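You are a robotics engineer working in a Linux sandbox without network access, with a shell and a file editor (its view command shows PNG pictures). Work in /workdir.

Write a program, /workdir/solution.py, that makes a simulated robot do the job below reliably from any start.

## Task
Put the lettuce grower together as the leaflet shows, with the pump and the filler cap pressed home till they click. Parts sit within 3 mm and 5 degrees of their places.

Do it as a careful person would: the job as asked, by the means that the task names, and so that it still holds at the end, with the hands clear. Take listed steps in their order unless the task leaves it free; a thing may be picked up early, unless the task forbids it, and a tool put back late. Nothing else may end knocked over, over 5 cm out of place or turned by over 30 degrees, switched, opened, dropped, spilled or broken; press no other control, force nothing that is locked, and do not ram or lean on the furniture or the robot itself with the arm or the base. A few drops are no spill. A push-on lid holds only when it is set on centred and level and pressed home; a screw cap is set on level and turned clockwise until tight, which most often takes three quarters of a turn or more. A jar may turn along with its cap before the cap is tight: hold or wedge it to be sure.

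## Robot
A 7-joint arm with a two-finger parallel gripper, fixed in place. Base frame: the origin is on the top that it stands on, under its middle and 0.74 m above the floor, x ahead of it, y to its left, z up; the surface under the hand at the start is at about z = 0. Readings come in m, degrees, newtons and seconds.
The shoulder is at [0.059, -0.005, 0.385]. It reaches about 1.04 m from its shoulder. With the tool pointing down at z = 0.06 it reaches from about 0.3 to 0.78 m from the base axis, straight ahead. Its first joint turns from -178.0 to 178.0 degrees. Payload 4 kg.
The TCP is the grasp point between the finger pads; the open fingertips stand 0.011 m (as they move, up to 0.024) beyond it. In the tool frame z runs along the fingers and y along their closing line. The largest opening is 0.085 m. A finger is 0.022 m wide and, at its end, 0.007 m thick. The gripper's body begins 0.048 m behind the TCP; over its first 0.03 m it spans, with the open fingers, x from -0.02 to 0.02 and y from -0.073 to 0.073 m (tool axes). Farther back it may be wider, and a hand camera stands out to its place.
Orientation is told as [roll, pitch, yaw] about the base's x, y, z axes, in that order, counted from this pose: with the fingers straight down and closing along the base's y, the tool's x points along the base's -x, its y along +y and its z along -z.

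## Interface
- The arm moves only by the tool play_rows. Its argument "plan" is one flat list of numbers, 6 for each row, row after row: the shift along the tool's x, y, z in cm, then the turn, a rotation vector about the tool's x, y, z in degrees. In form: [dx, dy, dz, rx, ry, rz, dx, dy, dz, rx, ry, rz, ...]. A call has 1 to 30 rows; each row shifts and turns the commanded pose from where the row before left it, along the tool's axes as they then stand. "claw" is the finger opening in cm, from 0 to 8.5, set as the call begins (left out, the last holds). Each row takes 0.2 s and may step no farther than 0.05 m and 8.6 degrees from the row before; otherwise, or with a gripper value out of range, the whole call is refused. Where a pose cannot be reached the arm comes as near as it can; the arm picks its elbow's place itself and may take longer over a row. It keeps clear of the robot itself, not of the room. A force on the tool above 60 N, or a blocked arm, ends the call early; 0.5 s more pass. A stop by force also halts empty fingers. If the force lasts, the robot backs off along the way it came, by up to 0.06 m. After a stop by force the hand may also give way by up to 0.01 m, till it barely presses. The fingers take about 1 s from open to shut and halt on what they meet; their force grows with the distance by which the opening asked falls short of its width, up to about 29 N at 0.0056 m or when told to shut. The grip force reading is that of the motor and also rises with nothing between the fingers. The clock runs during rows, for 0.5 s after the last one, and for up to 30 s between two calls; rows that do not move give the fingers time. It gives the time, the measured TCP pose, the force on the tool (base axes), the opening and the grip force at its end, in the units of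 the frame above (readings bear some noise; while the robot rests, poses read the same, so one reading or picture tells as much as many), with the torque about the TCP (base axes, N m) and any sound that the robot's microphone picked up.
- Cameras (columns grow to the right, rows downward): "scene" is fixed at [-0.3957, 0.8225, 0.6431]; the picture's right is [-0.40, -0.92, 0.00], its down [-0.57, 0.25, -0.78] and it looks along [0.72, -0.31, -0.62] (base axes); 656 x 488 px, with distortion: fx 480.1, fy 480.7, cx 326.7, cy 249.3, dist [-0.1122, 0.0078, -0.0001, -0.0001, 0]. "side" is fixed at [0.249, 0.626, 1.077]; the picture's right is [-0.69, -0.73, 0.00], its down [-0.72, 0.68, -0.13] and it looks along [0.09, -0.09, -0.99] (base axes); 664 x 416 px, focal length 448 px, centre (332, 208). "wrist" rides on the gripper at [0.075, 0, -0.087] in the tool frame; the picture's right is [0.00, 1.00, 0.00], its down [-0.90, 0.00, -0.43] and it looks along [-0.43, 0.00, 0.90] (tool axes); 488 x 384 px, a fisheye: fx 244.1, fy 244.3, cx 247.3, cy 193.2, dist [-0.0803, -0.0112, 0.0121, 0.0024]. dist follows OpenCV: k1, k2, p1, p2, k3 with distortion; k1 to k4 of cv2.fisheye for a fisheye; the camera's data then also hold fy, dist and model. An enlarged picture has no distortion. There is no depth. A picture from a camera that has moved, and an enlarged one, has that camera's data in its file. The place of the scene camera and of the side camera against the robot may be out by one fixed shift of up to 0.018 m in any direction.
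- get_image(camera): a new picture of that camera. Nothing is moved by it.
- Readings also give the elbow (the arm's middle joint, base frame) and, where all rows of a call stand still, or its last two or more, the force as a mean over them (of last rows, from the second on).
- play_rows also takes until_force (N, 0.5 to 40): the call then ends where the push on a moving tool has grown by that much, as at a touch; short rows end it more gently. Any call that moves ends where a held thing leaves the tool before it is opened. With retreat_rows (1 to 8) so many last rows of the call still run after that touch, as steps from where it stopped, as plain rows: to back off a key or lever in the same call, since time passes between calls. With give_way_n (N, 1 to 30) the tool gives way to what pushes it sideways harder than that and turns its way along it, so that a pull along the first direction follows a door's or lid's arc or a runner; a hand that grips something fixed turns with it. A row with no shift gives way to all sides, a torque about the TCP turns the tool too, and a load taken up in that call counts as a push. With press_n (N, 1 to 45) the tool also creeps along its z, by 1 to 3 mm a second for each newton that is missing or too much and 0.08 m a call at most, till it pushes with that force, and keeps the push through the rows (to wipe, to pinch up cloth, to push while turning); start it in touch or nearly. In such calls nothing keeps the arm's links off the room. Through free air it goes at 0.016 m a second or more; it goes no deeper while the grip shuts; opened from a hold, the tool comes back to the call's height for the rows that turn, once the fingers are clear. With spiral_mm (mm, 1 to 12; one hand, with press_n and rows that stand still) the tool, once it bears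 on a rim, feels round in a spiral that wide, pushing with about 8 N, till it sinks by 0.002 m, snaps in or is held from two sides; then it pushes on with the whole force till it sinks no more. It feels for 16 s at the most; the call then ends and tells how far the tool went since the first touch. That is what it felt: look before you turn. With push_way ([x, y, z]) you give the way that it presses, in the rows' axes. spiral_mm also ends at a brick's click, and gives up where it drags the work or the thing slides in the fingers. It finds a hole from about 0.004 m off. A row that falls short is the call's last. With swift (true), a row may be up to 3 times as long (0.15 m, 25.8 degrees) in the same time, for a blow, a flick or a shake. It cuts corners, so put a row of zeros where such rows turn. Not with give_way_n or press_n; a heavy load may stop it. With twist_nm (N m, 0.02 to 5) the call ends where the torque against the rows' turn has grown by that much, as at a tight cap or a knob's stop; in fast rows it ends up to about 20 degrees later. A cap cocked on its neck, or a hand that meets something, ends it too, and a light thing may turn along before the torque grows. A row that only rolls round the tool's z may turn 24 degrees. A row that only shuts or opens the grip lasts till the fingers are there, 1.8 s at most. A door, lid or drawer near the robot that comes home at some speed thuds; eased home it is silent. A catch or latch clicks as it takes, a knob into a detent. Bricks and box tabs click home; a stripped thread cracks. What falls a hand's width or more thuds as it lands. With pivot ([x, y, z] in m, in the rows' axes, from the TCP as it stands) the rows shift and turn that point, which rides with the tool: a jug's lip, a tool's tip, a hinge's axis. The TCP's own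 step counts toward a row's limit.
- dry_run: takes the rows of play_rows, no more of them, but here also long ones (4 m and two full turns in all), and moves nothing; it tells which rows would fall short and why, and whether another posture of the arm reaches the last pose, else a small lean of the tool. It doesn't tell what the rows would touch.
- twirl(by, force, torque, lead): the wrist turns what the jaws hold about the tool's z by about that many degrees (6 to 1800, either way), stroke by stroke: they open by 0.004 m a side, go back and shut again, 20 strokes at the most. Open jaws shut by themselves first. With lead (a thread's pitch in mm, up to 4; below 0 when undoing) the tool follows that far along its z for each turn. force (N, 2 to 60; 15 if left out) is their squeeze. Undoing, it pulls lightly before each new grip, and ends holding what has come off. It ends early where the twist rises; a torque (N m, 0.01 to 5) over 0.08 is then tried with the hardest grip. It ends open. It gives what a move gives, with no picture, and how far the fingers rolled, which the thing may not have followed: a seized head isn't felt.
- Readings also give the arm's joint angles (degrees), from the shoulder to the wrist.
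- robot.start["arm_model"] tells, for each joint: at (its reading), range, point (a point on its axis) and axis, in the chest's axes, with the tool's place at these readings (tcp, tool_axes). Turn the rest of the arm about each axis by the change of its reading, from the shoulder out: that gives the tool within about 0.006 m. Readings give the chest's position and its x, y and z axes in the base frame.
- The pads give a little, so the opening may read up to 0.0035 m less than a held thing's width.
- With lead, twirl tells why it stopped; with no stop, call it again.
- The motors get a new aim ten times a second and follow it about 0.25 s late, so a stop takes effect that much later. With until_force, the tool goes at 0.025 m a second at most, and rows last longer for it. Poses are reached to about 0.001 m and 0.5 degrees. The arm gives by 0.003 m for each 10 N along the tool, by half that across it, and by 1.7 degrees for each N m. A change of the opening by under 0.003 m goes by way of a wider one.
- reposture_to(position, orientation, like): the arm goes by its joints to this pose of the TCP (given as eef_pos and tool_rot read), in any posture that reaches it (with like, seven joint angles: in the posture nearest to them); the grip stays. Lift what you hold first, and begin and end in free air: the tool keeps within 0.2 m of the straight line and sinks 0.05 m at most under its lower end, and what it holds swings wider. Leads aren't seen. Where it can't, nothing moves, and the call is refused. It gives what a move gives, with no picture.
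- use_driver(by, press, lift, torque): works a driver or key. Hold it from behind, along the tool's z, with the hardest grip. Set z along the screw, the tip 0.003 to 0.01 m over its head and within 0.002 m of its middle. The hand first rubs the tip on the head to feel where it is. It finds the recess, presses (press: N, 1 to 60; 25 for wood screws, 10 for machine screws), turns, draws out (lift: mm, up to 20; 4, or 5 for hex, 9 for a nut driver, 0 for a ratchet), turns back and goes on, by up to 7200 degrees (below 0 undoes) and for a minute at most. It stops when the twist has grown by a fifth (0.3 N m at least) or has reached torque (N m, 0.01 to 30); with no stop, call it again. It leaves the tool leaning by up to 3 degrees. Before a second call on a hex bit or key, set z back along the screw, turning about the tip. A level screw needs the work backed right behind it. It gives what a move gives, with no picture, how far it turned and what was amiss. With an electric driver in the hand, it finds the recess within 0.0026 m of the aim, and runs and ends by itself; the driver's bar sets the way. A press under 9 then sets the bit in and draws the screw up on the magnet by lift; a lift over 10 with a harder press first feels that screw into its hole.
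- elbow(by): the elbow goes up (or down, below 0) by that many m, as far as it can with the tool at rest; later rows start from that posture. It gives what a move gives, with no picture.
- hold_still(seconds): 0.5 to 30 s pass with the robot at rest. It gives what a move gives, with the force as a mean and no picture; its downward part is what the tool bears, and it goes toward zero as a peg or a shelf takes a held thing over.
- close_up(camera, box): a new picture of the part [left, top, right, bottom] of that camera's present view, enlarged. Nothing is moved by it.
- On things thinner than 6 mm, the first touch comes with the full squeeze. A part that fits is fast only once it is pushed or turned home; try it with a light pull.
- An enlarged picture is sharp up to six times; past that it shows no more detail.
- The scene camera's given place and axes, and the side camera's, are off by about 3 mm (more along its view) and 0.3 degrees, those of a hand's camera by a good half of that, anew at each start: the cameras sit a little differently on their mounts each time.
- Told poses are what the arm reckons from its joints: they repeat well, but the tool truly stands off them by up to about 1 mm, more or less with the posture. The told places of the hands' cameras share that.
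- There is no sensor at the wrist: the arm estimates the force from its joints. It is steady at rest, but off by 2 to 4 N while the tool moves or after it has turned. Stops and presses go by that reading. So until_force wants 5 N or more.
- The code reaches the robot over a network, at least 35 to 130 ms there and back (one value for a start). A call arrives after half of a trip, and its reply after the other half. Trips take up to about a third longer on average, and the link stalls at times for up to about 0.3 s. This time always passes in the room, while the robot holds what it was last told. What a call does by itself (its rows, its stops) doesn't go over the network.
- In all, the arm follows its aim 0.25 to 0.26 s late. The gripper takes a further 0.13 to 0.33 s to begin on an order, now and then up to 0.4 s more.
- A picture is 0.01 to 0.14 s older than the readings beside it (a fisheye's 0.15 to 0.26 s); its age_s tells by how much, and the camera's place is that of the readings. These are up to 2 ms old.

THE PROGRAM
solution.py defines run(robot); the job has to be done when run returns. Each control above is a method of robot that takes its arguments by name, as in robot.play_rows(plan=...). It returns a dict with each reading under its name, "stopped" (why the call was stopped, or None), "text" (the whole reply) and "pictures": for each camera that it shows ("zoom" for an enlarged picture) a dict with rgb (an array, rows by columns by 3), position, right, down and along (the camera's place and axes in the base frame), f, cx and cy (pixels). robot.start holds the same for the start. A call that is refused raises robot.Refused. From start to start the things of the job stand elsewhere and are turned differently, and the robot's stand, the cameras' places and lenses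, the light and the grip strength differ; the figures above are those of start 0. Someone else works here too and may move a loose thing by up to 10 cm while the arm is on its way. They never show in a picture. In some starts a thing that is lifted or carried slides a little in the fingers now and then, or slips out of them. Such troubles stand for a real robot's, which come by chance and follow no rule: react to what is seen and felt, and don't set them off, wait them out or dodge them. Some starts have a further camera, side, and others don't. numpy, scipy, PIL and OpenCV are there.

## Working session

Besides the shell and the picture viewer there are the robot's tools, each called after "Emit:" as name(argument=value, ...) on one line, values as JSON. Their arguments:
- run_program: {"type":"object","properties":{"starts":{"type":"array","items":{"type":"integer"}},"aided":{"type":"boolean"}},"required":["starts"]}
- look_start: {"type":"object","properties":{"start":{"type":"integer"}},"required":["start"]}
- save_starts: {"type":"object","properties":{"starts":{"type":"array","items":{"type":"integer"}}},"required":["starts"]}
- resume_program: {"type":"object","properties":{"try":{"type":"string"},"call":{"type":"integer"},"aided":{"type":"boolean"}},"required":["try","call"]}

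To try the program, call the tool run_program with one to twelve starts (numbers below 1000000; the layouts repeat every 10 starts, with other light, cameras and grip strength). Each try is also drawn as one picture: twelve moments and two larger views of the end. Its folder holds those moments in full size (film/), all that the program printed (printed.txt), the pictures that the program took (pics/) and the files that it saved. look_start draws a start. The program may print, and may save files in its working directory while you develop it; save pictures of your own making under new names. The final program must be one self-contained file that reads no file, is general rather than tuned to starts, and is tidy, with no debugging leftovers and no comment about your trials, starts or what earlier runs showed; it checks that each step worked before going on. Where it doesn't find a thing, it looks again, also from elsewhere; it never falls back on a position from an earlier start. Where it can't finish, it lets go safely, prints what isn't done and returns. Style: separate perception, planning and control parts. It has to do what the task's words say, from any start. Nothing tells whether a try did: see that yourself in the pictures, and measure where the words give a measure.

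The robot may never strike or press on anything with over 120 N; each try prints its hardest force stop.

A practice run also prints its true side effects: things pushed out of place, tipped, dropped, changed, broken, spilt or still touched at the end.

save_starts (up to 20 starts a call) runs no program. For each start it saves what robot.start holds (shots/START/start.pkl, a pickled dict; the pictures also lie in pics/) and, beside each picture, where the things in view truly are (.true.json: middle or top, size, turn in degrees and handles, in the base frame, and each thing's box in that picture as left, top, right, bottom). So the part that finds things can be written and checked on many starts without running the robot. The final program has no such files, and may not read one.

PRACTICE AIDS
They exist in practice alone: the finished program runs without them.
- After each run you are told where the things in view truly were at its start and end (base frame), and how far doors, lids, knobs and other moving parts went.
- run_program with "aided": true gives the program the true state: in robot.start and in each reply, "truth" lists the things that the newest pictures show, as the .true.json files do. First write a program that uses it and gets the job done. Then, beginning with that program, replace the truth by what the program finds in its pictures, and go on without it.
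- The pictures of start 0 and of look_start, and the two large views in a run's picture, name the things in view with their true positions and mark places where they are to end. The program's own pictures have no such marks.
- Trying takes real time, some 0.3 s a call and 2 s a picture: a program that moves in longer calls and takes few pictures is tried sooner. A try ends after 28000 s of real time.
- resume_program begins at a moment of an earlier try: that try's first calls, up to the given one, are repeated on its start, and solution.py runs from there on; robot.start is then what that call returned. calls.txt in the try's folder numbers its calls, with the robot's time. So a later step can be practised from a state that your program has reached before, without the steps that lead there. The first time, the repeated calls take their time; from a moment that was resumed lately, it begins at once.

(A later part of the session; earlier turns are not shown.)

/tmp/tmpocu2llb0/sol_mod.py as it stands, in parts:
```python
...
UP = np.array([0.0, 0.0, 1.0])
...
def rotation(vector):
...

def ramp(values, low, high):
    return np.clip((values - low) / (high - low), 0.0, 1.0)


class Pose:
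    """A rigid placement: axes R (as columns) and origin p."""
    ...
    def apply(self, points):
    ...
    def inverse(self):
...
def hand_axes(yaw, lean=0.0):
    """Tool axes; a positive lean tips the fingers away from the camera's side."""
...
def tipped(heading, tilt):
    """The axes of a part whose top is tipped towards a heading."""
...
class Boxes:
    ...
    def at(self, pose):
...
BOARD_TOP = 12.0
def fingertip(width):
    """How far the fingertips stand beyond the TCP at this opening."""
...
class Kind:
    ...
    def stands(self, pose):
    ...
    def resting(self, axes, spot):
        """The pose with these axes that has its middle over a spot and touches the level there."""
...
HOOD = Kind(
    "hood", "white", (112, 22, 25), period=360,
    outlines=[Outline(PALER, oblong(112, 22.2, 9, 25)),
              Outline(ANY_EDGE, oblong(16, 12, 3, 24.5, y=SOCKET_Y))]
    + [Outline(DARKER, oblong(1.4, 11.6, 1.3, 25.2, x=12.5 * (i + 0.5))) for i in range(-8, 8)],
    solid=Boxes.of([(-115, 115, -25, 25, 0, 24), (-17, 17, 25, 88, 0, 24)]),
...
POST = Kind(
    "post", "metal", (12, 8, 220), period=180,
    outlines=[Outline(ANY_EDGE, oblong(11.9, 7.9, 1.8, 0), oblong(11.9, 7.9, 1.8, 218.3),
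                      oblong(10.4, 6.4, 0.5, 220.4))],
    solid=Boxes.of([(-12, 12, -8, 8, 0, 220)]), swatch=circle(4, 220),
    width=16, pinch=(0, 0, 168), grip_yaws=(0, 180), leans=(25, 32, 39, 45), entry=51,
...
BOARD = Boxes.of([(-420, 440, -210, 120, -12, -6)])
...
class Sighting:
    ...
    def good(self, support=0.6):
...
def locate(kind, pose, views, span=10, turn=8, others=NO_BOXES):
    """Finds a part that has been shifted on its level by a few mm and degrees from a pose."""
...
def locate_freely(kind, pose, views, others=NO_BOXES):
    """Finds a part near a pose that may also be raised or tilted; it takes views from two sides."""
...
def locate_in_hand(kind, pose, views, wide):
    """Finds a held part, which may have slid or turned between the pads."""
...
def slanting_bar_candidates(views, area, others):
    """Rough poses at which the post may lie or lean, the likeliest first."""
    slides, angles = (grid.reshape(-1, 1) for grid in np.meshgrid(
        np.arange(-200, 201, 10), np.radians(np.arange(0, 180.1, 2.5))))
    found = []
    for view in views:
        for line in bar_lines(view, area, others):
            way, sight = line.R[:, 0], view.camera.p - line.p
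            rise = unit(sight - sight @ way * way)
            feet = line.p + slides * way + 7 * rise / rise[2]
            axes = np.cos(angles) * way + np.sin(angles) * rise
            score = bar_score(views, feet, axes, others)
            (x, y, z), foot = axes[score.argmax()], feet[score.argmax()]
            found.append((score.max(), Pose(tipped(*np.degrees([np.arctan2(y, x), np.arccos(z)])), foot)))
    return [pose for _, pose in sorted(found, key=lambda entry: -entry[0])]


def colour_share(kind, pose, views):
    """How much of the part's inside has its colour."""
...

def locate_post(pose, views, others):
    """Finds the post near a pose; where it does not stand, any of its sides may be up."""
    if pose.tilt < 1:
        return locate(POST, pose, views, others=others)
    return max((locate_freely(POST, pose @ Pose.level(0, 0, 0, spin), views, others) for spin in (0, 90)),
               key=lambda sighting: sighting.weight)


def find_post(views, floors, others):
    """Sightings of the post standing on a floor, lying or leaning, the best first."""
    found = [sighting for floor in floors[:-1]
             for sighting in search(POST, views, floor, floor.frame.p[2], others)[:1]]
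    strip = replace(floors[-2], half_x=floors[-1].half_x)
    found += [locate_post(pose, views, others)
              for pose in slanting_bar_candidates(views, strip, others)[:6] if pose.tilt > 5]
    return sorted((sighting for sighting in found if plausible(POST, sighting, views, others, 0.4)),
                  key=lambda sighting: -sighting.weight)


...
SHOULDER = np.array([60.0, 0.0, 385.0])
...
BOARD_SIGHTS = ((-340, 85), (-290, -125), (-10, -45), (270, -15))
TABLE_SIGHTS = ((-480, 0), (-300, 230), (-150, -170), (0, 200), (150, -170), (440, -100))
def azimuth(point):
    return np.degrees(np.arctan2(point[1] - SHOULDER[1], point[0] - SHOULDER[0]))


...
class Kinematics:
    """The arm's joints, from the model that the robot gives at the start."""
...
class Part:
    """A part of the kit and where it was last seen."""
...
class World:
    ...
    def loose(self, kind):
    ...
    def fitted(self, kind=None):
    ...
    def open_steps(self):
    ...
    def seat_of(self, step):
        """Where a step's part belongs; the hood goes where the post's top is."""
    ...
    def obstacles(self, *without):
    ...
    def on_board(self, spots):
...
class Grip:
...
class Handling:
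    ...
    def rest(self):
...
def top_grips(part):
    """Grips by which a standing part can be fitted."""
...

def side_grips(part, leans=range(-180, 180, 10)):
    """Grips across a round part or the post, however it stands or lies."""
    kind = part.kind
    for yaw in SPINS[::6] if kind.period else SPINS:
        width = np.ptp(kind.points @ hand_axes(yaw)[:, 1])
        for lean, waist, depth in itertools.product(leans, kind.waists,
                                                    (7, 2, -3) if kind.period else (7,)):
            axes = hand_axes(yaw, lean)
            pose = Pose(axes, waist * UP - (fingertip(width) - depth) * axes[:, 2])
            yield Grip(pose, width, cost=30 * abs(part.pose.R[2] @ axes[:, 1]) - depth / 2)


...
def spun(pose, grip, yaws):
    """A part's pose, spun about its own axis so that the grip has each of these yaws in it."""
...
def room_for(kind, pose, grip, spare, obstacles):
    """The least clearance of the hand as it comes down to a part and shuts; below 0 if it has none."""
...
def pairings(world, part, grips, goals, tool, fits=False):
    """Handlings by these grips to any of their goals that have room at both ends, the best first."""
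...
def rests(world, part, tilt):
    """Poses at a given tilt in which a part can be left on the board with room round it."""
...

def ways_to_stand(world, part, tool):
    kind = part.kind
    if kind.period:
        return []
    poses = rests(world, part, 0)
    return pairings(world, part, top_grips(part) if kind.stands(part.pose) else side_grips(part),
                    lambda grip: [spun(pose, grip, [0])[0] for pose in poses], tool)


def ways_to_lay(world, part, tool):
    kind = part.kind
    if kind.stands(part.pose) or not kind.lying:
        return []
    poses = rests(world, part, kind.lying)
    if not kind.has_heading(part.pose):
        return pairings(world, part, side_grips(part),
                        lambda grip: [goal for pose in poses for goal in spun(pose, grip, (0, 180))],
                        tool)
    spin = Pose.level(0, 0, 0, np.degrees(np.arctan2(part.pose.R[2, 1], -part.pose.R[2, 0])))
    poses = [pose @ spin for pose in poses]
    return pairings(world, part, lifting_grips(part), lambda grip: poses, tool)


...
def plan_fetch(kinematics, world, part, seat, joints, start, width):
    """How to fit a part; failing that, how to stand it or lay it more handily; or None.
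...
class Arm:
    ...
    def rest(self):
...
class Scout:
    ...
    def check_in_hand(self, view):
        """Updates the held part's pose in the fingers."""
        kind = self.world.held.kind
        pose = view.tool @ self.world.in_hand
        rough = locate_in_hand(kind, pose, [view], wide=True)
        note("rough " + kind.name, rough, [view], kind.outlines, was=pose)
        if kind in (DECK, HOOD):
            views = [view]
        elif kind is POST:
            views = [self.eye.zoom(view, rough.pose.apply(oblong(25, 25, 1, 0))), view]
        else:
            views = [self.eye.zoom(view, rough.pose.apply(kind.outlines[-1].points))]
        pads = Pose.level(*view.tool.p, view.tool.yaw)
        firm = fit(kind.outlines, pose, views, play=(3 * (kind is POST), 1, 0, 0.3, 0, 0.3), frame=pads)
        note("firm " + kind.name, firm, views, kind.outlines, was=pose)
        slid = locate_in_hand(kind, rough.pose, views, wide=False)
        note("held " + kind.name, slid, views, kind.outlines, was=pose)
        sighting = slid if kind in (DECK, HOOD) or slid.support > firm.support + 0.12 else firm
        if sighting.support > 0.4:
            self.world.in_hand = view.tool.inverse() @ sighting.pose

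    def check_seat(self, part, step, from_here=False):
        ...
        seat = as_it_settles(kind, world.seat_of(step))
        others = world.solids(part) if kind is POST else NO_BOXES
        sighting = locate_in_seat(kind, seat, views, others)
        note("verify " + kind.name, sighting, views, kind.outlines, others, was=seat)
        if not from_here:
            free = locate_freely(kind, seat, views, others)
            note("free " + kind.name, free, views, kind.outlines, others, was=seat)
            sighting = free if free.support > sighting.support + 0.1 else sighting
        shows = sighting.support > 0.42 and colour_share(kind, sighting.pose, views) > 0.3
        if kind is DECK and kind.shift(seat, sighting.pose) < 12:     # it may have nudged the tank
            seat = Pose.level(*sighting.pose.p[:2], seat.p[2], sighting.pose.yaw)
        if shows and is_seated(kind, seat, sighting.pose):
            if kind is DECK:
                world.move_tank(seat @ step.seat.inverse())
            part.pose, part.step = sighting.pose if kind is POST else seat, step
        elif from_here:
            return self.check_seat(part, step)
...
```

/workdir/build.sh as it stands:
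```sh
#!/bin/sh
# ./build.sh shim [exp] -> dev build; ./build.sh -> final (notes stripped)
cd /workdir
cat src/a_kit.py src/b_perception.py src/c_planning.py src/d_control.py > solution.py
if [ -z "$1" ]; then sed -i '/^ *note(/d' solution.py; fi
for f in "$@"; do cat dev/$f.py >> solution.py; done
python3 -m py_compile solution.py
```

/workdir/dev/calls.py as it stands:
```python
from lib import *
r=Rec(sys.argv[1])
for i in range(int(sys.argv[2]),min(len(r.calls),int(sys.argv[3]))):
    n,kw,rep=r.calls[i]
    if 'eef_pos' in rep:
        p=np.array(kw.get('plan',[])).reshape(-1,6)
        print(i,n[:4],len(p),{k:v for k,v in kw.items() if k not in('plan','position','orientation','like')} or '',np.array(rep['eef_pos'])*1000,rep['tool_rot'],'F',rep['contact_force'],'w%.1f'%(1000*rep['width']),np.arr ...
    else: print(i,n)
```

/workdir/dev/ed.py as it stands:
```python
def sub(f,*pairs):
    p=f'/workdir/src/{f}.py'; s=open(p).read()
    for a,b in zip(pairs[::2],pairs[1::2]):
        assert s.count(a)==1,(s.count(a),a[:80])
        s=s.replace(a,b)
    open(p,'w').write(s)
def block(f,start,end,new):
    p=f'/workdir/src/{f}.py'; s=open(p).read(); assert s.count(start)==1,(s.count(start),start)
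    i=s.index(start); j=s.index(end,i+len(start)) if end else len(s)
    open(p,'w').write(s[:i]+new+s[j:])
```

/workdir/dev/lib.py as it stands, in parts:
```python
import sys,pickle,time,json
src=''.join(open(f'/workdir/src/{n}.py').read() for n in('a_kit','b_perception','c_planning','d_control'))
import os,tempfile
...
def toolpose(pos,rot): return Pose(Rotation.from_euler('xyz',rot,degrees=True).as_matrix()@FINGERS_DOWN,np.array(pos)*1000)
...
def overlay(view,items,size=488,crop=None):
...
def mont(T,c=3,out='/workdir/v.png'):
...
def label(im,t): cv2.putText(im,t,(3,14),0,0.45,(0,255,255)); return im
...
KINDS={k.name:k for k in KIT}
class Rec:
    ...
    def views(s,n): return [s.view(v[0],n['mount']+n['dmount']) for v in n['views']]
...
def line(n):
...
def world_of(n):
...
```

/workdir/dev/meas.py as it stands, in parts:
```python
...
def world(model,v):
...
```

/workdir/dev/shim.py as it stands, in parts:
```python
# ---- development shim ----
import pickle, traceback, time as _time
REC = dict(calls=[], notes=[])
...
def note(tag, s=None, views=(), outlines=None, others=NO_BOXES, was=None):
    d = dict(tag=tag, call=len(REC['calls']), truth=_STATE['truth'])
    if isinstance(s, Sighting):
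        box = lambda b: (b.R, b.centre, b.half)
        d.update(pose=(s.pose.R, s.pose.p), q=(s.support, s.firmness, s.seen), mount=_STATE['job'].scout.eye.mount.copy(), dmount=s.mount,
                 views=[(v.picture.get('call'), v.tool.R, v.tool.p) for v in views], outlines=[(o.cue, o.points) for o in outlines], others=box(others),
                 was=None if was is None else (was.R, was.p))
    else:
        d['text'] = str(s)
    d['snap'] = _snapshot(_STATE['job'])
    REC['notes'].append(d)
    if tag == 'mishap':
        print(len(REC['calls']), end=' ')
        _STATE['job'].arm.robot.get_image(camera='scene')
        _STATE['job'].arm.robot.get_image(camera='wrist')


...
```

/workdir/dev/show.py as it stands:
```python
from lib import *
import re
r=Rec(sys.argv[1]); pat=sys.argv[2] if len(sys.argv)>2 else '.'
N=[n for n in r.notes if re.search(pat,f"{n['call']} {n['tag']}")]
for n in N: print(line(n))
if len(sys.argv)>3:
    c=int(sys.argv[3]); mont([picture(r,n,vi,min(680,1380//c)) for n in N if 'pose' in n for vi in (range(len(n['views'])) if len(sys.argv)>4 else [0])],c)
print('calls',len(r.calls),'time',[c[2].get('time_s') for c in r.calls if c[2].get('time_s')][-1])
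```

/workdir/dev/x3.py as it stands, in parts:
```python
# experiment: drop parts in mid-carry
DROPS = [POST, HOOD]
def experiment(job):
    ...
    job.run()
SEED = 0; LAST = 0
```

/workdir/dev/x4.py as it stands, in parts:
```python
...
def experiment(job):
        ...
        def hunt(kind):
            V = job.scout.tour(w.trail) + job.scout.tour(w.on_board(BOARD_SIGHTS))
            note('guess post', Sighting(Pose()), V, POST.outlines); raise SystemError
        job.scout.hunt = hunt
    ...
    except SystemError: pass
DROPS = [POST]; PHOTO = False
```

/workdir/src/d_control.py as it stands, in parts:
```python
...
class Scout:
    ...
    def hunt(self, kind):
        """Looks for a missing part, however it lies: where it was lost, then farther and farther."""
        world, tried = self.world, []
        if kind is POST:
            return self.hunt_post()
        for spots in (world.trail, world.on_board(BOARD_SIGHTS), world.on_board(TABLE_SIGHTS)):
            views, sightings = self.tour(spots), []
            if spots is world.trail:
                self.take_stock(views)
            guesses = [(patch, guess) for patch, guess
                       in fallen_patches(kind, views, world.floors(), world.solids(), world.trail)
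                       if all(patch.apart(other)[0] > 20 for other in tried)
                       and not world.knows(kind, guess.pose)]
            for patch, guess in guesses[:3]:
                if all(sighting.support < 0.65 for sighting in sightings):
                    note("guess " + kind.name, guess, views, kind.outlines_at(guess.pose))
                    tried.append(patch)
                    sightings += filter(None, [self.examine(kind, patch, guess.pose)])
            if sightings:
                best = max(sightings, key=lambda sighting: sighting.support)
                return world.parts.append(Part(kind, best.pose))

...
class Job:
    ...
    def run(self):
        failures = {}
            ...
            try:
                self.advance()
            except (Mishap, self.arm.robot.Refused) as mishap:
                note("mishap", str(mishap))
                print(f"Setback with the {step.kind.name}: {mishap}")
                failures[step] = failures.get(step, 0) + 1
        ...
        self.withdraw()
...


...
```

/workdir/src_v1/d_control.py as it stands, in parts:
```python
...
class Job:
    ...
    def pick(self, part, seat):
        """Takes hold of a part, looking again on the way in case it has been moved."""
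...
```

```bash
cd /workdir/dev; python3 show.py 037 . | cut -c1-150 | sed -n 4,26p;  python3 calls.py 037 40 52 | cut -c1-130; python3 show.py 038 'post|mishap' | cut -c1-150 | sed -n 3,20p
```

```text
  19 event: play_rows heard=thud stopped=None w=0.0 at=[0.3085, 0.3326, 0.3538]
  20 dropped: post row 19/27
  20 mishap: the post has left the fingers
  30 base deck         s0.80 f0.75 v0.70 err [ 0.7 -0.5  0. ] y-0.3 tilt 0.0/0
  30 verify post       s0.33 f0.09 v0.71 err [ 105.4 -724.8  873.7] y-59.1 tilt 0.8/90 d [ 2.5 -3.  -0.2]
  30 free post         s0.44 f0.12 v0.85 err [ 105.5 -728.1  884.2] y-59.8 tilt 8.2/90 d [ 16.1 -10.7  11.4]
  34 base deck         s0.89 f0.86 v0.59 err [ 0.4 -0.7  0. ] y-0.1 tilt 0.0/0
  34 verify dome       s0.94 f0.83 v1.00 err [ 0.2 -0.3  0.1] y0.0 tilt 0.4/0 d [-0.3  1.6  0.1]
  34 free dome         s0.94 f0.83 v1.00 err [ 0.2 -0.3  0.1] y0.0 tilt 0.5/0 d [-0.3  1.6  0.2]
  39 base deck         s0.90 f0.87 v0.65 err [ 0.4 -1.   0. ] y-0.1 tilt 0.0/0
  39 verify dome       s0.91 f0.80 v1.00 err [ 0.7 -0.4 -0.7] y0.0 tilt 0.8/0 d [ 0.3 -0.3 -0.7]
  39 free dome         s0.90 f0.78 v1.00 err [ 0.7 -0.4 -0.7] y0.0 tilt 0.9/0 d [ 0.3 -0.2 -0.7]
  43 base deck         s0.87 f0.79 v0.55 err [ 0.5 -0.7  0. ] y-0.2 tilt 0.0/0
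  43 verify dome       s0.94 f0.86 v1.00 err [ 0.3 -1.  -0.4] y0.0 tilt 0.6/0 d [-1.3  0.2 -0.4]
  43 free dome         s0.94 f0.86 v1.00 err [ 0.3 -1.  -0.4] y0.0 tilt 0.7/0 d [-1.3  0.2 -0.4]
  51 refind post       s0.26 f0.21 v0.50 err [ 106.1 -723.5  884.2] y-50.9 tilt 8.2/90
  51 mishap: the post is not where it was
  66 guess post        s0.56 f0.28 v0.73 err [ 626.1 -693.3  852.7] y21.3 tilt 42.3/90
  70 found post        s0.46 f0.19 v0.65 err [ 630.2 -698.9  849.8] y-65.2 tilt 44.4/90
  70 guess post        s0.43 f0.39 v0.92 err [-403.2 -491.6  819.6] y29.9 tilt 51.5/90
  80 found post        s0.40 f0.17 v0.93 err [-404.1 -483.   826.1] y-58.4 tilt 51.3/90
  93 guess post        s0.41 f0.29 v0.76 err [-407.4 -482.9  809.9] y26.2 tilt 54.6/90
  97 found post        s0.38 f0.18 v0.84 err [-406.6 -483.9  811.5] y25.7 tilt 53.9/90
40 get_image
41 play 17  [408.3 394.4 218.2] [0.0, -0.2, -131.2] F [-3.1, -4.0, 4.4] w85.2   
42 get_image
43 play 30 {'claw': 4.0} [319.5 342.  304.8] [-2.7, -27.8, -19.4] F [-1.0, -1.1, 0.0] w40.0   
44 play 7 {'claw': 4.0} [304.3 331.2 304.6] [-3.1, -32.4, 1.3] F [-1.2, -0.1, -0.1] w40.0   
45 get_image
46 close_up
47 play 4  [303.5 245.7 309.2] [-3.3, -32.5, 1.2] F [-1.2, -1.3, 0.6] w40.0   
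48 get_image
49 close_up
50 play 4  [303.9 331.  304.5] [-3.3, -32.5, 1.3] F [-1.1, -0.9, 0.8] w40.0   
51 get_image
  20 mishap: the post has left the fingers
  40 guess post        s0.77 f0.57 v0.97 err [ 1.1 -3.3  0.2] y-42.8 tilt 90.5/90
  44 found post        s0.76 f0.30 v0.98 err [ 1.4 -2.8 -6.9] y-42.2 tilt 90.2/90
  44 guess post        s0.75 f0.43 v0.97 err [ 2. -3.  1.] y-42.1 tilt 88.7/90
  48 found post        s0.67 f0.31 v0.98 err [ 1.5 -2.5 -3.4] y-42.1 tilt 88.5/90
  64 refind post       s0.62 f0.55 v0.82 err [ 0.7 -2.  -3.4] y-41.3 tilt 88.5/90
  70 between post      s0.60 f0.61 v0.71 err [ 0.8 -2.9 -3.3] y-84.3 tilt 88.5/90
  80 found post        s0.60 f0.28 v0.97 err [ 2.8 -3.5 -7.1] y-53.6 tilt 91.5/90
  87 refind post       s0.55 f0.50 v0.84 err [ 3.6 -0.4 -7.1] y-53.3 tilt 91.5/90
  95 refind post       s0.55 f0.49 v0.83 err [ 3.9 -1.2 -7.1] y-58.0 tilt 91.5/90
 104 rough post        s0.82 f0.41 v0.77 err [ 3.  -1.1  1. ] y0.0 tilt 0.7/179 d [-6.3 -0.1  1.5]
 105 firm post         s0.80 f0.54 v0.54 err [ 5.8 -1.  -0.5] y0.0 tilt 0.5/179 d [-5.4 -0.   0. ]
 105 held post         s0.88 f0.74 v0.55 err [ 1.2 -1.2  0.6] y0.0 tilt 1.8/179 d [-5.9  0.1  1.2]
 117 verify post       s0.90 f0.76 v0.46 err [ 1.4 -0.8 -0. ] y-0.7 tilt 0.3/180 d [ 1.9  0.4 -0. ]
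calls 137 time 717.9
```

```bash
cd /workdir/dev; python3 - <<'E'
from lib import *
T=[]
for run in ('031_start49','038'):
    r=Rec(run)
    for tag,vi in (('verify post',1),('verify post',3),('held post',0)):
        n=[n for n in r.notes if n['tag']==tag][-1]; T.append(label(overlay(r.views(n)[vi],[],330),run+' '+tag))
mont(T,3)
E
```

```text
(no output)
```

View /workdir/v.png

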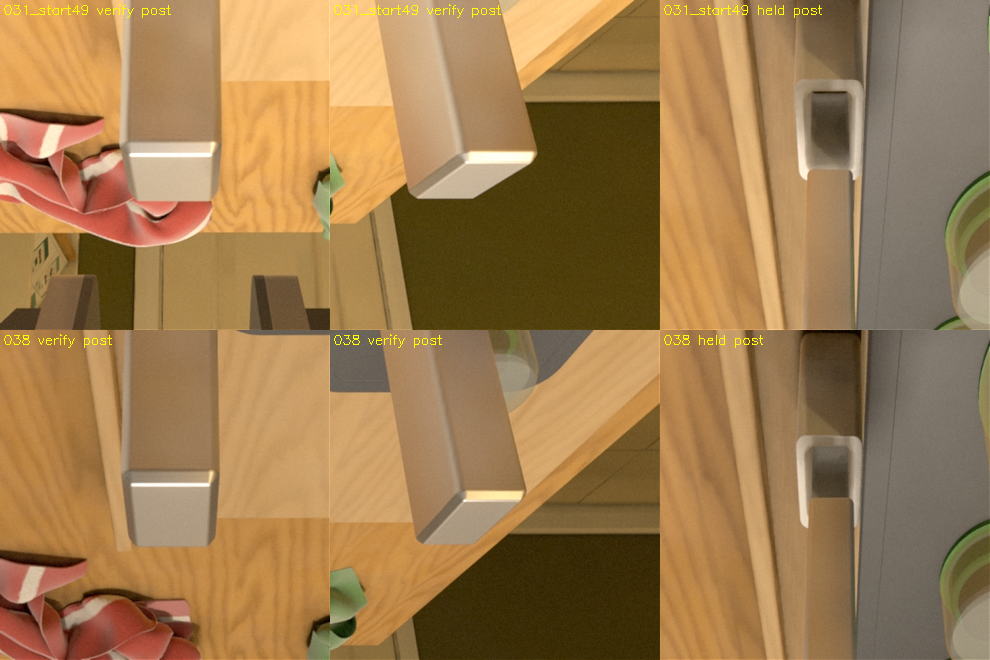

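```bash
cd /workdir/dev; python3 - <<'E'
from ed import *
block('b_perception','def locate_post(','def find_post(','''def locate_post(pose, views, others):
    """Finds the post near a pose; where it does not stand, any of its sides may be up."""
    if pose.tilt < 1:
        return locate(POST, pose, views, others=others)
    spins = [rotation(spin * UP) for spin in (0, 90)]
    best = max((locate_freely(POST, pose @ Pose(spin), views, others) for spin in spins),
               key=lambda sighting: sighting.weight)
    level, middle = tipped(bearing(best.pose.R[:, 2]), 90), best.pose.apply(POST.middle)
    flat = max((locate(POST, POST.resting(level @ spin, np.append(middle[:2], BOARD_TOP)), views,
                       others=others) for spin in spins), key=lambda sighting: sighting.weight)
    return flat if abs(best.pose.tilt - 90) < 6 and flat.weight > best.weight - 0.15 else best


''')
sub('b_perception','''            (x, y, z), foot = axes[score.argmax()], feet[score.argmax()]
            found.append((score.max(), Pose(tipped(*np.degrees([np.arctan2(y, x), np.arccos(z)])), foot)))
''','''            axis, foot = axes[score.argmax()], feet[score.argmax()]
            found.append((score.max(), Pose(tipped(bearing(axis), np.degrees(np.arccos(axis[2]))), foot)))
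''')
sub('a_kit','''def ramp(values''','''def bearing(vector):
    return np.degrees(np.arctan2(vector[1], vector[0]))


def ramp(values''')
sub('c_planning','''    return np.degrees(np.arctan2(point[1] - SHOULDER[1], point[0] - SHOULDER[0]))''','''    return bearing(point - SHOULDER)''',
'''np.degrees(np.arctan2(part.pose.R[2, 1], -part.pose.R[2, 0])))''','''bearing(part.pose.R[2] * (-1, 1, 1)))''')
sub('d_control','''        shows = sighting.support > 0.42 and colour_share''','''        shows = sighting.good(0.42) and colour_share''')
E
grep -n 'azimuth(' ../src/*.py | grep -v '\.p)' | head; python3 - <<'E'
from lib import *
import glob,collections
D=collections.defaultdict(list)
for p in sorted(glob.glob('/workdir/runs/0[23]*/rec.pkl')):
    run=p.split('/')[-2]
    if run<'026': continue
    for n in Rec(run).notes:
        if n['tag'].startswith('verify') and n['q'][0]>0.42: D[n['tag']].append((round(n['q'][1],2),round(n['q'][0],2),run[:3]+run[-2:]))
for k,v in D.items(): print(k,len(v),[(float(a),float(b),c) for a,b,c in sorted(v)[:5]])
E
cd ..; sed -i 's/^DROPS = \[POST\]/DROPS = [HOOD]/' dev/x4.py; ./build.sh shim resume x4
```

```text
../src/c_planning.py:26:def azimuth(point):
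../src/d_control.py:203:            goal = viewpoint(target, azimuth(target) + turn, height)
verify pump 16 [(0.12, 0.57, '03034'), (0.14, 0.69, '03039'), (0.15, 0.66, '03141'), (0.16, 0.66, '02732'), (0.18, 0.61, '03142')]
verify deck 16 [(0.29, 0.8, '03141'), (0.32, 0.76, '02732'), (0.33, 0.83, '03142'), (0.35, 0.76, '02732'), (0.36, 0.77, '03040')]
verify filler cap 11 [(0.64, 0.92, '03040'), (0.65, 0.87, '03034'), (0.7, 0.93, '03039'), (0.72, 0.94, '02832'), (0.73, 0.93, '03149')]
verify basket 31 [(0.6, 0.9, '02932'), (0.6, 0.91, '02931'), (0.62, 0.89, '03039'), (0.64, 0.9, '03142'), (0.64, 0.93, '02931')]
verify pod 31 [(0.06, 0.43, '03039'), (0.07, 0.45, '03149'), (0.07, 0.47, '02932'), (0.08, 0.5, '03034'), (0.09, 0.51, '03142')]
verify dome 57 [(0.59, 0.86, '03040'), (0.6, 0.81, '02932'), (0.61, 0.81, '03142'), (0.62, 0.81, '03034'), (0.62, 0.83, '03040')]
verify post 5 [(0.63, 0.82, '03142'), (0.68, 0.86, '03343'), (0.68, 0.87, '03149'), (0.74, 0.85, '03143'), (0.76, 0.9, '03849')]
verify hood 6 [(0.26, 0.73, '03143'), (0.38, 0.71, '03343'), (0.43, 0.78, '03343'), (0.45, 0.84, '03142'), (0.51, 0.85, '03149')]
```

Emit:
resume_program(try="031_start49", call=304, aided=true)

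```text
start 49: the program ran to its end; ended at 927 s after 147 calls; force stops 0; side effects: none; picture: runs/039_start49/film.png
truly, at the start (base frame, m): grow deck middle [0.088, 0.448, 0.027], turned -90.0 degrees; net basket middle [0.522, 0.353, 0.04], turned -180.0 degrees; seed pod middle [0.517, 0.443, 0.043], turned -180.0 degrees; clear dome middle [0.402, 0.553, 0.031], turned -180.0 degrees; net basket middle [0.602, 0.353, 0.04], turned -180.0 degrees; seed pod middle [0.597, 0.443, 0.043], turned -180.0 degrees; clear dome middle [0.487, 0.553, 0.031], turned -180.0 degrees; net basket middle [0.682, 0.353, 0.04], turned -180.0 degrees; seed pod middle [0.677, 0.443, 0.043], turned -180.0 degrees; clear dome middle [0.572, 0.553, 0.031], turned -180.0 degrees; lamp post middle [0.687, 0.553, 0.122], turned -180.0 degrees; lamp hood middle [-0.062, 0.453, 0.024], turned -90.0 degrees; water pump middle [0.217, 0.548, 0.036], turned -180.0 degrees; filler cap middle [0.297, 0.548, 0.02], turned -180.0 degrees; grower tank middle [0.322, 0.395, 0.051], turned -180.0 degrees; grower board middle [0.312, 0.453, 0.019], turned -180.0 degrees
truly, at the end (base frame, m): grow deck middle [0.322, 0.408, 0.097], turned -180.0 degrees; net basket middle [0.281, 0.407, 0.082], turned 176.0 degrees; seed pod middle [0.282, 0.407, 0.089], turned 176.0 degrees; clear dome middle [0.282, 0.407, 0.116], turned 176.0 degrees; net basket middle [0.351, 0.408, 0.082], turned 179.0 degrees; seed pod middle [0.352, 0.407, 0.089], turned -176.0 degrees; clear dome middle [0.352, 0.408, 0.116], turned 179.0 degrees; net basket middle [0.419, 0.408, 0.082], turned 179.0 degrees; seed pod middle [0.418, 0.407, 0.089], turned -180.0 degrees; clear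 dome middle [0.419, 0.408, 0.116], turned 179.0 degrees; lamp post middle [0.322, 0.333, 0.142], turned 180.0 degrees; lamp hood middle [0.227, 0.524, 0.024], turned -131.0 degrees; filler cap middle [0.217, 0.408, 0.102], turned -180.0 degrees; grower tank middle [0.322, 0.395, 0.051], turned -180.0 degrees; grower board middle [0.312, 0.453, 0.019], turned -180.0 degrees
resumed 031_start49 304
13 Setback with the hood: the hood has left the fingers
53 Setback with the hood: no grip on the hood is free and within reach
71 Setback with the hood: no grip on the hood is free and within reach
89 Setback with the hood: no grip on the hood is free and within reach
107 Setback with the hood: no grip on the hood is free and within reach
125 Setback with the hood: no grip on the hood is free and within reach
143 Setback with the hood: no grip on the hood is free and within reach
Not fitted: hood
```

Emit:
resume_program(try="031_start49", call=304, aided=true)

```text
start 49: the program ran to its end; ended at 669 s after 89 calls; force stops 0; side effects: none; picture: runs/040_start49/film.png
truly, at the start (base frame, m): grow deck middle [0.088, 0.448, 0.027], turned -90.0 degrees; net basket middle [0.522, 0.353, 0.04], turned -180.0 degrees; seed pod middle [0.517, 0.443, 0.043], turned -180.0 degrees; clear dome middle [0.402, 0.553, 0.031], turned -180.0 degrees; net basket middle [0.602, 0.353, 0.04], turned -180.0 degrees; seed pod middle [0.597, 0.443, 0.043], turned -180.0 degrees; clear dome middle [0.487, 0.553, 0.031], turned -180.0 degrees; net basket middle [0.682, 0.353, 0.04], turned -180.0 degrees; seed pod middle [0.677, 0.443, 0.043], turned -180.0 degrees; clear dome middle [0.572, 0.553, 0.031], turned -180.0 degrees; lamp post middle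 [0.687, 0.553, 0.122], turned -180.0 degrees; lamp hood middle [-0.062, 0.453, 0.024], turned -90.0 degrees; water pump middle [0.217, 0.548, 0.036], turned -180.0 degrees; filler cap middle [0.297, 0.548, 0.02], turned -180.0 degrees; grower tank middle [0.322, 0.395, 0.051], turned -180.0 degrees; grower board middle [0.312, 0.453, 0.019], turned -180.0 degrees
truly, at the end (base frame, m): grow deck middle [0.322, 0.408, 0.097], turned -180.0 degrees; net basket middle [0.281, 0.407, 0.082], turned 174.0 degrees; seed pod middle [0.28, 0.406, 0.089], turned 179.0 degrees; clear dome middle [0.281, 0.407, 0.116], turned 174.0 degrees; net basket middle [0.349, 0.407, 0.082], turned 179.0 degrees; seed pod middle [0.349, 0.406, 0.089], turned -179.0 degrees; clear dome middle [0.35, 0.408, 0.116], turned 179.0 degrees; net basket middle [0.419, 0.408, 0.082], turned 179.0 degrees; seed pod middle [0.418, 0.407, 0.089], turned -180.0 degrees; clear dome middle [0.419, 0.408, 0.116], turned 179.0 degrees; lamp post middle [0.322, 0.334, 0.142], turned -180.0 degrees; lamp hood middle [0.322, 0.379, 0.242], turned -180.0 degrees; filler cap middle [0.217, 0.408, 0.102], turned -180.0 degrees; grower tank middle [0.322, 0.395, 0.051], turned -180.0 degrees; grower board middle [0.312, 0.453, 0.019], turned -180.0 degrees; grower leaflet middle [0.388, 0.099, 0.133], turned 173.0 degrees
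resumed 031_start49 304
15 Setback with the hood: the hood has left the fingers
The grower is put together.
```

```bash
cd /workdir/dev; python3 - <<'E'
from ed import *
sub('d_control','''        shows = sighting.good(0.42) and colour_share(kind, sighting.pose, views) > 0.3
''','''        shows = (sighting.support > 0.42 and (from_here or sighting.firmness > 0.21)
                 and colour_share(kind, sighting.pose, views) > 0.3)
''')
E
python3 show.py 039 'hood|mishap' | cut -c1-140 | sed -n 3,10p; python3 show.py 040 'hood|mishap' | cut -c1-140 | sed -n 3,16p;  python3 show.py 039 '^(3|4|5). found hood' 2 all >/dev/null
```

```text
  13 mishap: the hood has left the fingers
  23 verify hood       s0.16 f0.05 v1.00 err [  97.2 -145.   223.4] y-48.6 tilt 7.4/0 d [0.8 0.8 5.2]
  23 free hood         s0.21 f0.06 v1.00 err [  91.3 -156.1  210.3] y-47.7 tilt 4.9/0 d [-5.5 -7.9 -2.3]
  27 guess hood        s0.77 f0.57 v0.96 err [0.2 1.5 0.3] y-0.2 tilt 0.0/0
  31 found hood        s0.53 f0.45 v1.00 err [ 1.3 -0.2  0.3] y-0.5 tilt 0.0/0
  31 guess hood        s0.40 f0.20 v0.66 err [  99.2 -127.3   82.3] y130.8 tilt 0.0/0
  35 found hood        s0.11 f0.09 v0.72 err [  94.6 -112.5   82.3] y120.1 tilt 0.0/0
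  35 guess hood        s0.33 f0.15 v0.66 err [ 156.1 -127.5   82.3] y130.9 tilt 0.0/0
  15 mishap: the hood has left the fingers
  25 verify hood       s0.15 f0.03 v1.00 err [  82.3 -146.8  224.3] y-40.1 tilt 6.4/0 d [-0.2  0.5  6.2]
  25 free hood         s0.20 f0.05 v0.99 err [  75.9 -159.2  208.4] y-39.8 tilt 2.7/0 d [-6.7 -9.9 -4.9]
  29 guess hood        s0.72 f0.50 v0.99 err [0.  1.9 0.3] y0.2 tilt 0.0/0
  33 found hood        s0.52 f0.45 v1.00 err [ 0.8 -0.   0.3] y0.1 tilt 0.0/0
  33 guess hood        s0.40 f0.18 v0.65 err [  87.  -128.9   82.3] y139.9 tilt 0.0/0
  37 found hood        s0.12 f0.08 v0.87 err [  85.5 -136.5   82.3] y145.8 tilt 0.0/0
  37 guess hood        s0.34 f0.17 v0.71 err [ 197.3 -129.2   82.3] y139.8 tilt 0.0/0
  42 found hood        s0.11 f0.06 v0.92 err [ 208.  -135.6   82.3] y139.6 tilt 0.0/0
  59 refind hood       s0.91 f0.55 v1.00 err [0.5 0.3 0.3] y-0.2 tilt 0.0/0
  65 between hood      s0.96 f0.76 v0.98 err [0.8 0.4 0.3] y-0.2 tilt 0.0/0
  68 rough hood        s0.66 f0.34 v0.98 err [0.5 1.7 4. ] y-0.4 tilt 6.7/0 d [0.1 0.8 0.3]
  68 firm hood         s0.92 f0.85 v0.97 err [ 0.5 -0.8  0.2] y-0.3 tilt 0.2/0 d [ 0.1 -0.   0. ]
  68 held hood         s0.67 f0.36 v0.98 err [0.5 1.7 4. ] y-0.4 tilt 6.7/0 d [0.1 0.8 0.3]
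```

```bash
cd /workdir/dev; python3 - <<'E'
from ed import *
block('c_planning','def ways_to_stand(','def ways_to_lay','''def ways_to_stand(world, part, tool):
    kind = part.kind
    if kind is POST:
        return []
    poses = rests(world, part, 0)
    if kind.period:
        return pairings(world, part, [*top_grips(part), *bar_grips(part)], lambda grip: poses, tool)
    return pairings(world, part, top_grips(part) if kind.stands(part.pose) else side_grips(part),
                    lambda grip: [spun(pose, grip, [0])[0] for pose in poses], tool)


''')
sub('c_planning','''def side_grips(part, leans''','''def bar_grips(part):
    """Grips beside the hood's neck, by which it can be moved though not fitted."""
    for x, yaw, lean in itertools.product((-45, 45), (0, 180), (0, 15)) if part.kind is HOOD else ():
        axes = hand_axes(yaw, lean)
        yield Grip(Pose(axes, (x, 0, 9) - (fingertip(50) - 4) * axes[:, 2]), 50, cost=4)


def side_grips(part, leans''')
sub('d_control','''        slid = locate_in_hand(kind, rough.pose, views, wide=False)
''','''        slid = max((locate_in_hand(kind, start, views, wide=False) for start in (pose, rough.pose)),
                   key=lambda sighting: sighting.weight)
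''')
E
cat > t_plan.py <<'E'
from lib import *
r=Rec(sys.argv[1]); n=[n for n in r.notes if n['call']>=int(sys.argv[2])][0]; print(line(n))
w=world_of(n); kind=KINDS[sys.argv[3]]; K=Kinematics(r.d['start'])
if not w.loose(kind): w.parts.append(Part(kind,Pose(*n['pose'])))
q=[c[2] for c in r.calls[:n['call']] if 'eef_pos' in c[2]][-1]; tool=toolpose(q['eef_pos'],q['tool_rot']); J=np.array(q['joint angles'])
part=max(w.loose(kind),key=lambda p:p.pose.tilt); L=w.tank.inverse()@part.pose; print('local',L.apply(kind.middle),L.R[:,2],L.yaw)
obs=w.obstacles(part)+BOARD.at(w.first_tank)
for name,G in (('top',top_grips(part)),('bar',bar_grips(part))):
    R=sorted([(room_for(kind,part.pose,g,10,obs),round(g.width),round((part.pose@g.pose).yaw)) for g in G],reverse=True); print(name,len(R),[(round(float(a),1),b,c) for a,b,c in R[:6]])
t=time.time(); p=plan_fetch(K,w,part,w.seat_of(w.open_steps()[0]),J,tool,85); print(p and (p[0].fits,p[0].pick.p,p[0].pick.tilt,p[0].grip.width,p[0].rest.p,p[0].rest.yaw),time.time()-t)
E
python3 t_plan.py 039 31 hood; python3 show.py 039 '^31 found hood' 2 all
```

```text
  31 found hood        s0.53 f0.45 v1.00 err [ 1.3 -0.2  0.3] y-0.5 tilt 0.0/0
local [ 117.  -137.3   12.5] [0. 0. 1.] 48.342433647992365
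top 6 [(-5.7, 34, 138), (-5.7, 34, -42), (-12.6, 34, 138), (-12.6, 34, -42), (-18.8, 34, -42), (-24.9, 34, 138)]
bar 8 [(8.0, 50, 48), (8.0, 50, -132), (8.0, 50, -132), (1.4, 50, 48), (-8.0, 50, -132), (-17.1, 50, 48)]
(False, array([235. , 578. ,  37.2]), np.float64(180.0), 50, array([-39. , 482.9,  12. ]), np.float64(-119.8580892232442)) 0.3039071559906006
  31 found hood        s0.53 f0.45 v1.00 err [ 1.3 -0.2  0.3] y-0.5 tilt 0.0/0
calls 146 time 926.8
```

View /workdir/v.png

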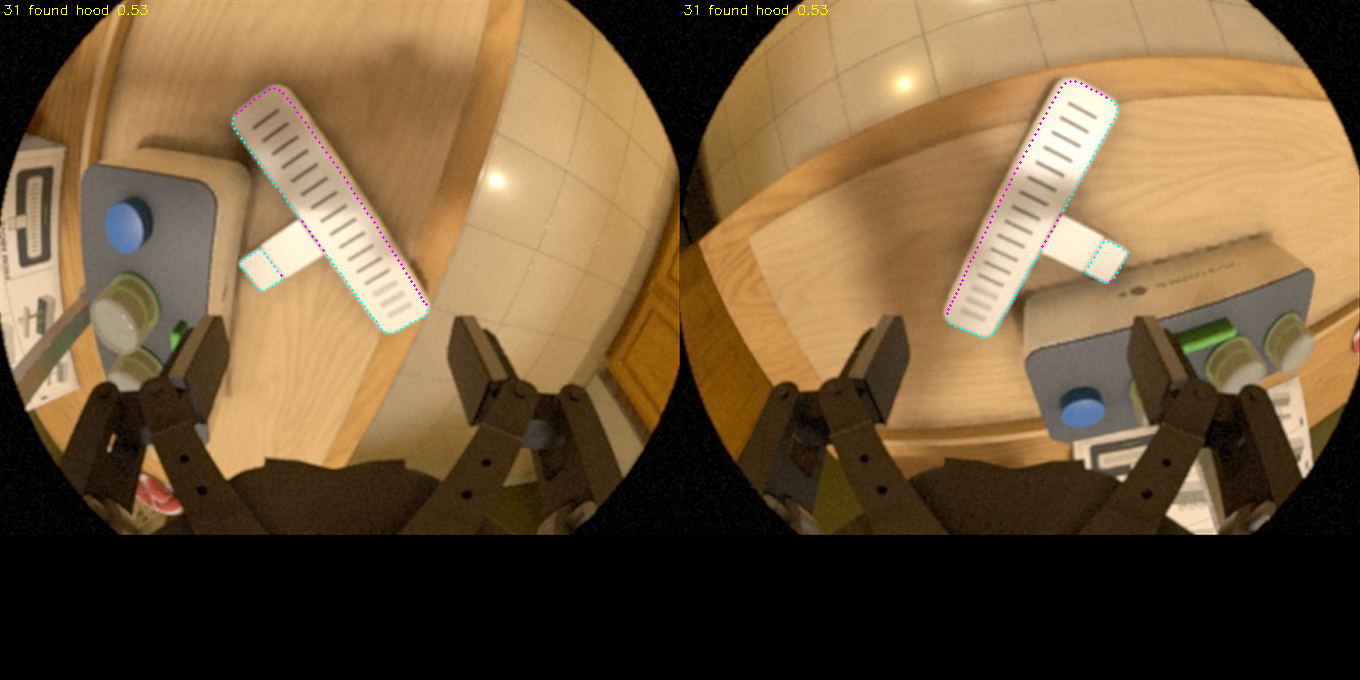

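```bash
cd /workdir; sed -i "s/^RESUMED = .*/RESUMED = ['031_start43', '031_start49', '031_start42', '039']; RESUME_TAG = ('refind', 'found')/" dev/resume.py; sed -i 's/^DROPS = \[HOOD\]/DROPS = []/' dev/x4.py; ./build.sh shim resume x4; sed -n '28,33p' runs/039_start49/calls.txt
```

```text
28 65.1 s play_rows
29 68.5 s play_rows
30 71.5 s play_rows
31 72.3 s play_rows
32 72.4 s get_image
33 72.6 s close_up
```

Emit:
resume_program(try="039_start49", call=31, aided=true)

```text
start 49: the program ran to its end; ended at 73 s after 1 calls; force stops 0; side effects: lg pump is still touched; picture: runs/041_start49/film.png
truly, at the start (base frame, m): grow deck middle [0.088, 0.448, 0.027], turned -90.0 degrees; net basket middle [0.522, 0.353, 0.04], turned -180.0 degrees; seed pod middle [0.517, 0.443, 0.043], turned -180.0 degrees; clear dome middle [0.402, 0.553, 0.031], turned -180.0 degrees; net basket middle [0.602, 0.353, 0.04], turned -180.0 degrees; seed pod middle [0.597, 0.443, 0.043], turned -180.0 degrees; clear dome middle [0.487, 0.553, 0.031], turned -180.0 degrees; net basket middle [0.682, 0.353, 0.04], turned -180.0 degrees; seed pod middle [0.677, 0.443, 0.043], turned -180.0 degrees; clear dome middle [0.572, 0.553, 0.031], turned -180.0 degrees; lamp post middle [0.687, 0.553, 0.122], turned -180.0 degrees; lamp hood middle [-0.062, 0.453, 0.024], turned -90.0 degrees; water pump middle [0.217, 0.548, 0.036], turned -180.0 degrees; filler cap middle [0.297, 0.548, 0.02], turned -180.0 degrees; grower tank middle [0.322, 0.395, 0.051], turned -180.0 degrees; grower board middle [0.312, 0.453, 0.019], turned -180.0 degrees
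truly, at the end (base frame, m): grow deck middle [0.088, 0.448, 0.027], turned -90.0 degrees; net basket middle [0.522, 0.353, 0.04], turned -180.0 degrees; seed pod middle [0.517, 0.443, 0.043], turned -180.0 degrees; clear dome middle [0.402, 0.553, 0.031], turned -180.0 degrees; net basket middle [0.602, 0.353, 0.04], turned -180.0 degrees; seed pod middle [0.597, 0.443, 0.043], turned -180.0 degrees; clear dome middle [0.487, 0.553, 0.031], turned -180.0 degrees; net basket middle [0.682, 0.353, 0.04], turned -180.0 degrees; seed pod middle [0.677, 0.443, 0.043], turned -180.0 degrees; clear dome middle [0.572, 0.553, 0.031], turned -180.0 degrees; lamp post middle [0.687, 0.553, 0.122], turned -180.0 degrees; lamp hood middle [-0.062, 0.453, 0.024], turned -90.0 degrees; water pump middle [0.223, 0.407, 0.071], turned -180.0 degrees; filler cap middle [0.297, 0.548, 0.02], turned -180.0 degrees; grower tank middle [0.322, 0.395, 0.051], turned -180.0 degrees; grower board middle [0.312, 0.453, 0.019], turned -180.0 degrees
Traceback (most recent call last):
  File "solution.py", line 2397, in run
    globals().get('experiment', Job.run)(job)
    ~~~~~~~~~~~~~~~~~~~~~~~~~~~~~~~~~~~~^^^^^
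  File "solution.py", line 2438, in experiment
    resume(job); w = job.world
    ~~~~~~^^^^^
  File "solution.py", line 2417, in resume
    raise RuntimeError('no snapshot')
RuntimeError: no snapshot
```

Emit:
resume_program(try="039_start49", call=335, aided=true)

```text
start 49: the program ran to its end; ended at 543 s after 1 calls; force stops 0; side effects: none; picture: runs/042_start49/film.png
truly, at the start (base frame, m): grow deck middle [0.088, 0.448, 0.027], turned -90.0 degrees; net basket middle [0.522, 0.353, 0.04], turned -180.0 degrees; seed pod middle [0.517, 0.443, 0.043], turned -180.0 degrees; clear dome middle [0.402, 0.553, 0.031], turned -180.0 degrees; net basket middle [0.602, 0.353, 0.04], turned -180.0 degrees; seed pod middle [0.597, 0.443, 0.043], turned -180.0 degrees; clear dome middle [0.487, 0.553, 0.031], turned -180.0 degrees; net basket middle [0.682, 0.353, 0.04], turned -180.0 degrees; seed pod middle [0.677, 0.443, 0.043], turned -180.0 degrees; clear dome middle [0.572, 0.553, 0.031], turned -180.0 degrees; lamp post middle [0.687, 0.553, 0.122], turned -180.0 degrees; lamp hood middle [-0.062, 0.453, 0.024], turned -90.0 degrees; water pump middle [0.217, 0.548, 0.036], turned -180.0 degrees; filler cap middle [0.297, 0.548, 0.02], turned -180.0 degrees; grower tank middle [0.322, 0.395, 0.051], turned -180.0 degrees; grower board middle [0.312, 0.453, 0.019], turned -180.0 degrees
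truly, at the end (base frame, m): grow deck middle [0.322, 0.408, 0.097], turned -180.0 degrees; net basket middle [0.281, 0.407, 0.082], turned 176.0 degrees; seed pod middle [0.282, 0.407, 0.089], turned 176.0 degrees; clear dome middle [0.282, 0.407, 0.116], turned 176.0 degrees; net basket middle [0.351, 0.408, 0.082], turned 179.0 degrees; seed pod middle [0.352, 0.407, 0.089], turned -176.0 degrees; clear dome middle [0.352, 0.408, 0.116], turned 179.0 degrees; net basket middle [0.419, 0.408, 0.082], turned 179.0 degrees; seed pod middle [0.418, 0.407, 0.089], turned -180.0 degrees; clear dome middle [0.419, 0.408, 0.116], turned 179.0 degrees; lamp post middle [0.322, 0.333, 0.142], turned 180.0 degrees; lamp hood middle [0.227, 0.524, 0.024], turned -131.0 degrees; filler cap middle [0.217, 0.408, 0.102], turned -180.0 degrees; grower board middle [0.312, 0.453, 0.019], turned -180.0 degrees; grower tank middle [0.322, 0.395, 0.051], turned -180.0 degrees
resumed 039 31
f.scout.hunt(kind)
    ~~~~~~~~~~~~~~~^^^^^^
  File "solution.py", line 2016, in hunt
    in fallen_patches(kind, views, world.floors(), world.solids(), world.trail)
       ~~~~~~~~~~~~~~^^^^^^^^^^^^^^^^^^^^^^^^^^^^^^^^^^^^^^^^^^^^^^^^^^^^^^^^^^
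  File "solution.py", line 933, in fallen_patches
    for patch in colour_patches(kind, views, floor, z + min(kind.size), solids):
                 ~~~~~~~~~~~~~~^^^^^^^^^^^^^^^^^^^^^^^^^^^^^^^^^^^^^^^^^^^^^^^^
  File "solution.py", line 740, in colour_patches
    scores = np.stack([cv2.filter2D(match.astype(np.float32), -1, patch_kernel(half, 4, yaw))
                       ~~~~~~~~~~~~^^^^^^^^^^^^^^^^^^^^^^^^^^^^^^^^^^^^^^^^^^^^^^^^^^^^^^^^^^
cv2.error: OpenCV(4.12.0) :-1: error: (-5:Bad argument) in function 'filter2D'
> Overload resolution failed:
>  - src is not a numpy array, neither a scalar
>  - Expected Ptr<cv::UMat> for argument 'src'
```

```bash
cd /workdir/dev; python3 - <<'E'
from ed import *
sub('d_control','''        for spots in (world.trail, world.on_board(BOARD_SIGHTS), world.on_board(TABLE_SIGHTS)):
''','''        for spots in filter(len, (world.trail, world.on_board(BOARD_SIGHTS), world.on_board(TABLE_SIGHTS))):
''',
'''            except (Mishap, self.arm.robot.Refused) as mishap:
                note("mishap", str(mishap))
''','''            except Exception as mishap:     # a refused call or a degenerate fit is a setback too
                note("mishap", str(mishap))
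''')
s=open('shim.py').read()
s=s.replace("""        print(len(REC['calls']), end=' ')
""","""        print(len(REC['calls']), end=' ')
        if not isinstance(sys.exc_info()[1], Mishap): print(traceback.format_exc()[-700:])
""").replace("import pickle, traceback","import sys, pickle, traceback")
open('shim.py','w').write(s)
E
cd ..; sed -i 's/SystemError/KeyboardInterrupt/' dev/x4.py;  ./build.sh shim resume x4
```

```text
(no output)
```

Emit:
resume_program(try="039_start49", call=335, aided=true)

```text
start 49: the program ran to its end; ended at 696 s after 65 calls; force stops 0; side effects: none; picture: runs/043_start49/film.png
truly, at the start (base frame, m): grow deck middle [0.088, 0.448, 0.027], turned -90.0 degrees; net basket middle [0.522, 0.353, 0.04], turned -180.0 degrees; seed pod middle [0.517, 0.443, 0.043], turned -180.0 degrees; clear dome middle [0.402, 0.553, 0.031], turned -180.0 degrees; net basket middle [0.602, 0.353, 0.04], turned -180.0 degrees; seed pod middle [0.597, 0.443, 0.043], turned -180.0 degrees; clear dome middle [0.487, 0.553, 0.031], turned -180.0 degrees; net basket middle [0.682, 0.353, 0.04], turned -180.0 degrees; seed pod middle [0.677, 0.443, 0.043], turned -180.0 degrees; clear dome middle [0.572, 0.553, 0.031], turned -180.0 degrees; lamp post middle [0.687, 0.553, 0.122], turned -180.0 degrees; lamp hood middle [-0.062, 0.453, 0.024], turned -90.0 degrees; water pump middle [0.217, 0.548, 0.036], turned -180.0 degrees; filler cap middle [0.297, 0.548, 0.02], turned -180.0 degrees; grower tank middle [0.322, 0.395, 0.051], turned -180.0 degrees; grower board middle [0.312, 0.453, 0.019], turned -180.0 degrees
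truly, at the end (base frame, m): grow deck middle [0.322, 0.408, 0.097], turned -180.0 degrees; net basket middle [0.281, 0.407, 0.082], turned 176.0 degrees; seed pod middle [0.282, 0.407, 0.089], turned 176.0 degrees; clear dome middle [0.282, 0.407, 0.116], turned 176.0 degrees; net basket middle [0.351, 0.408, 0.082], turned 179.0 degrees; seed pod middle [0.352, 0.407, 0.089], turned -176.0 degrees; clear dome middle [0.352, 0.408, 0.116], turned 179.0 degrees; net basket middle [0.419, 0.408, 0.082], turned 179.0 degrees; seed pod middle [0.418, 0.407, 0.089], turned -180.0 degrees; clear dome middle [0.419, 0.408, 0.116], turned 179.0 degrees; lamp post middle [0.322, 0.334, 0.142], turned -180.0 degrees; lamp hood middle [0.322, 0.379, 0.242], turned -180.0 degrees; filler cap middle [0.217, 0.408, 0.102], turned -180.0 degrees; grower tank middle [0.322, 0.395, 0.051], turned -180.0 degrees; grower board middle [0.312, 0.453, 0.019], turned -180.0 degrees; grower leaflet middle [0.388, 0.099, 0.133], turned 173.0 degrees
resumed 039 31
The grower is put together.
```

```bash
cd /workdir; sed -i 's/^DROPS = \[POST, HOOD\]/DROPS = [DECK]/; s/^SEED = 0; LAST = 0/SEED = 0; LAST = 3/' dev/x3.py; ./build.sh shim x3
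```

```text
(no output)
```

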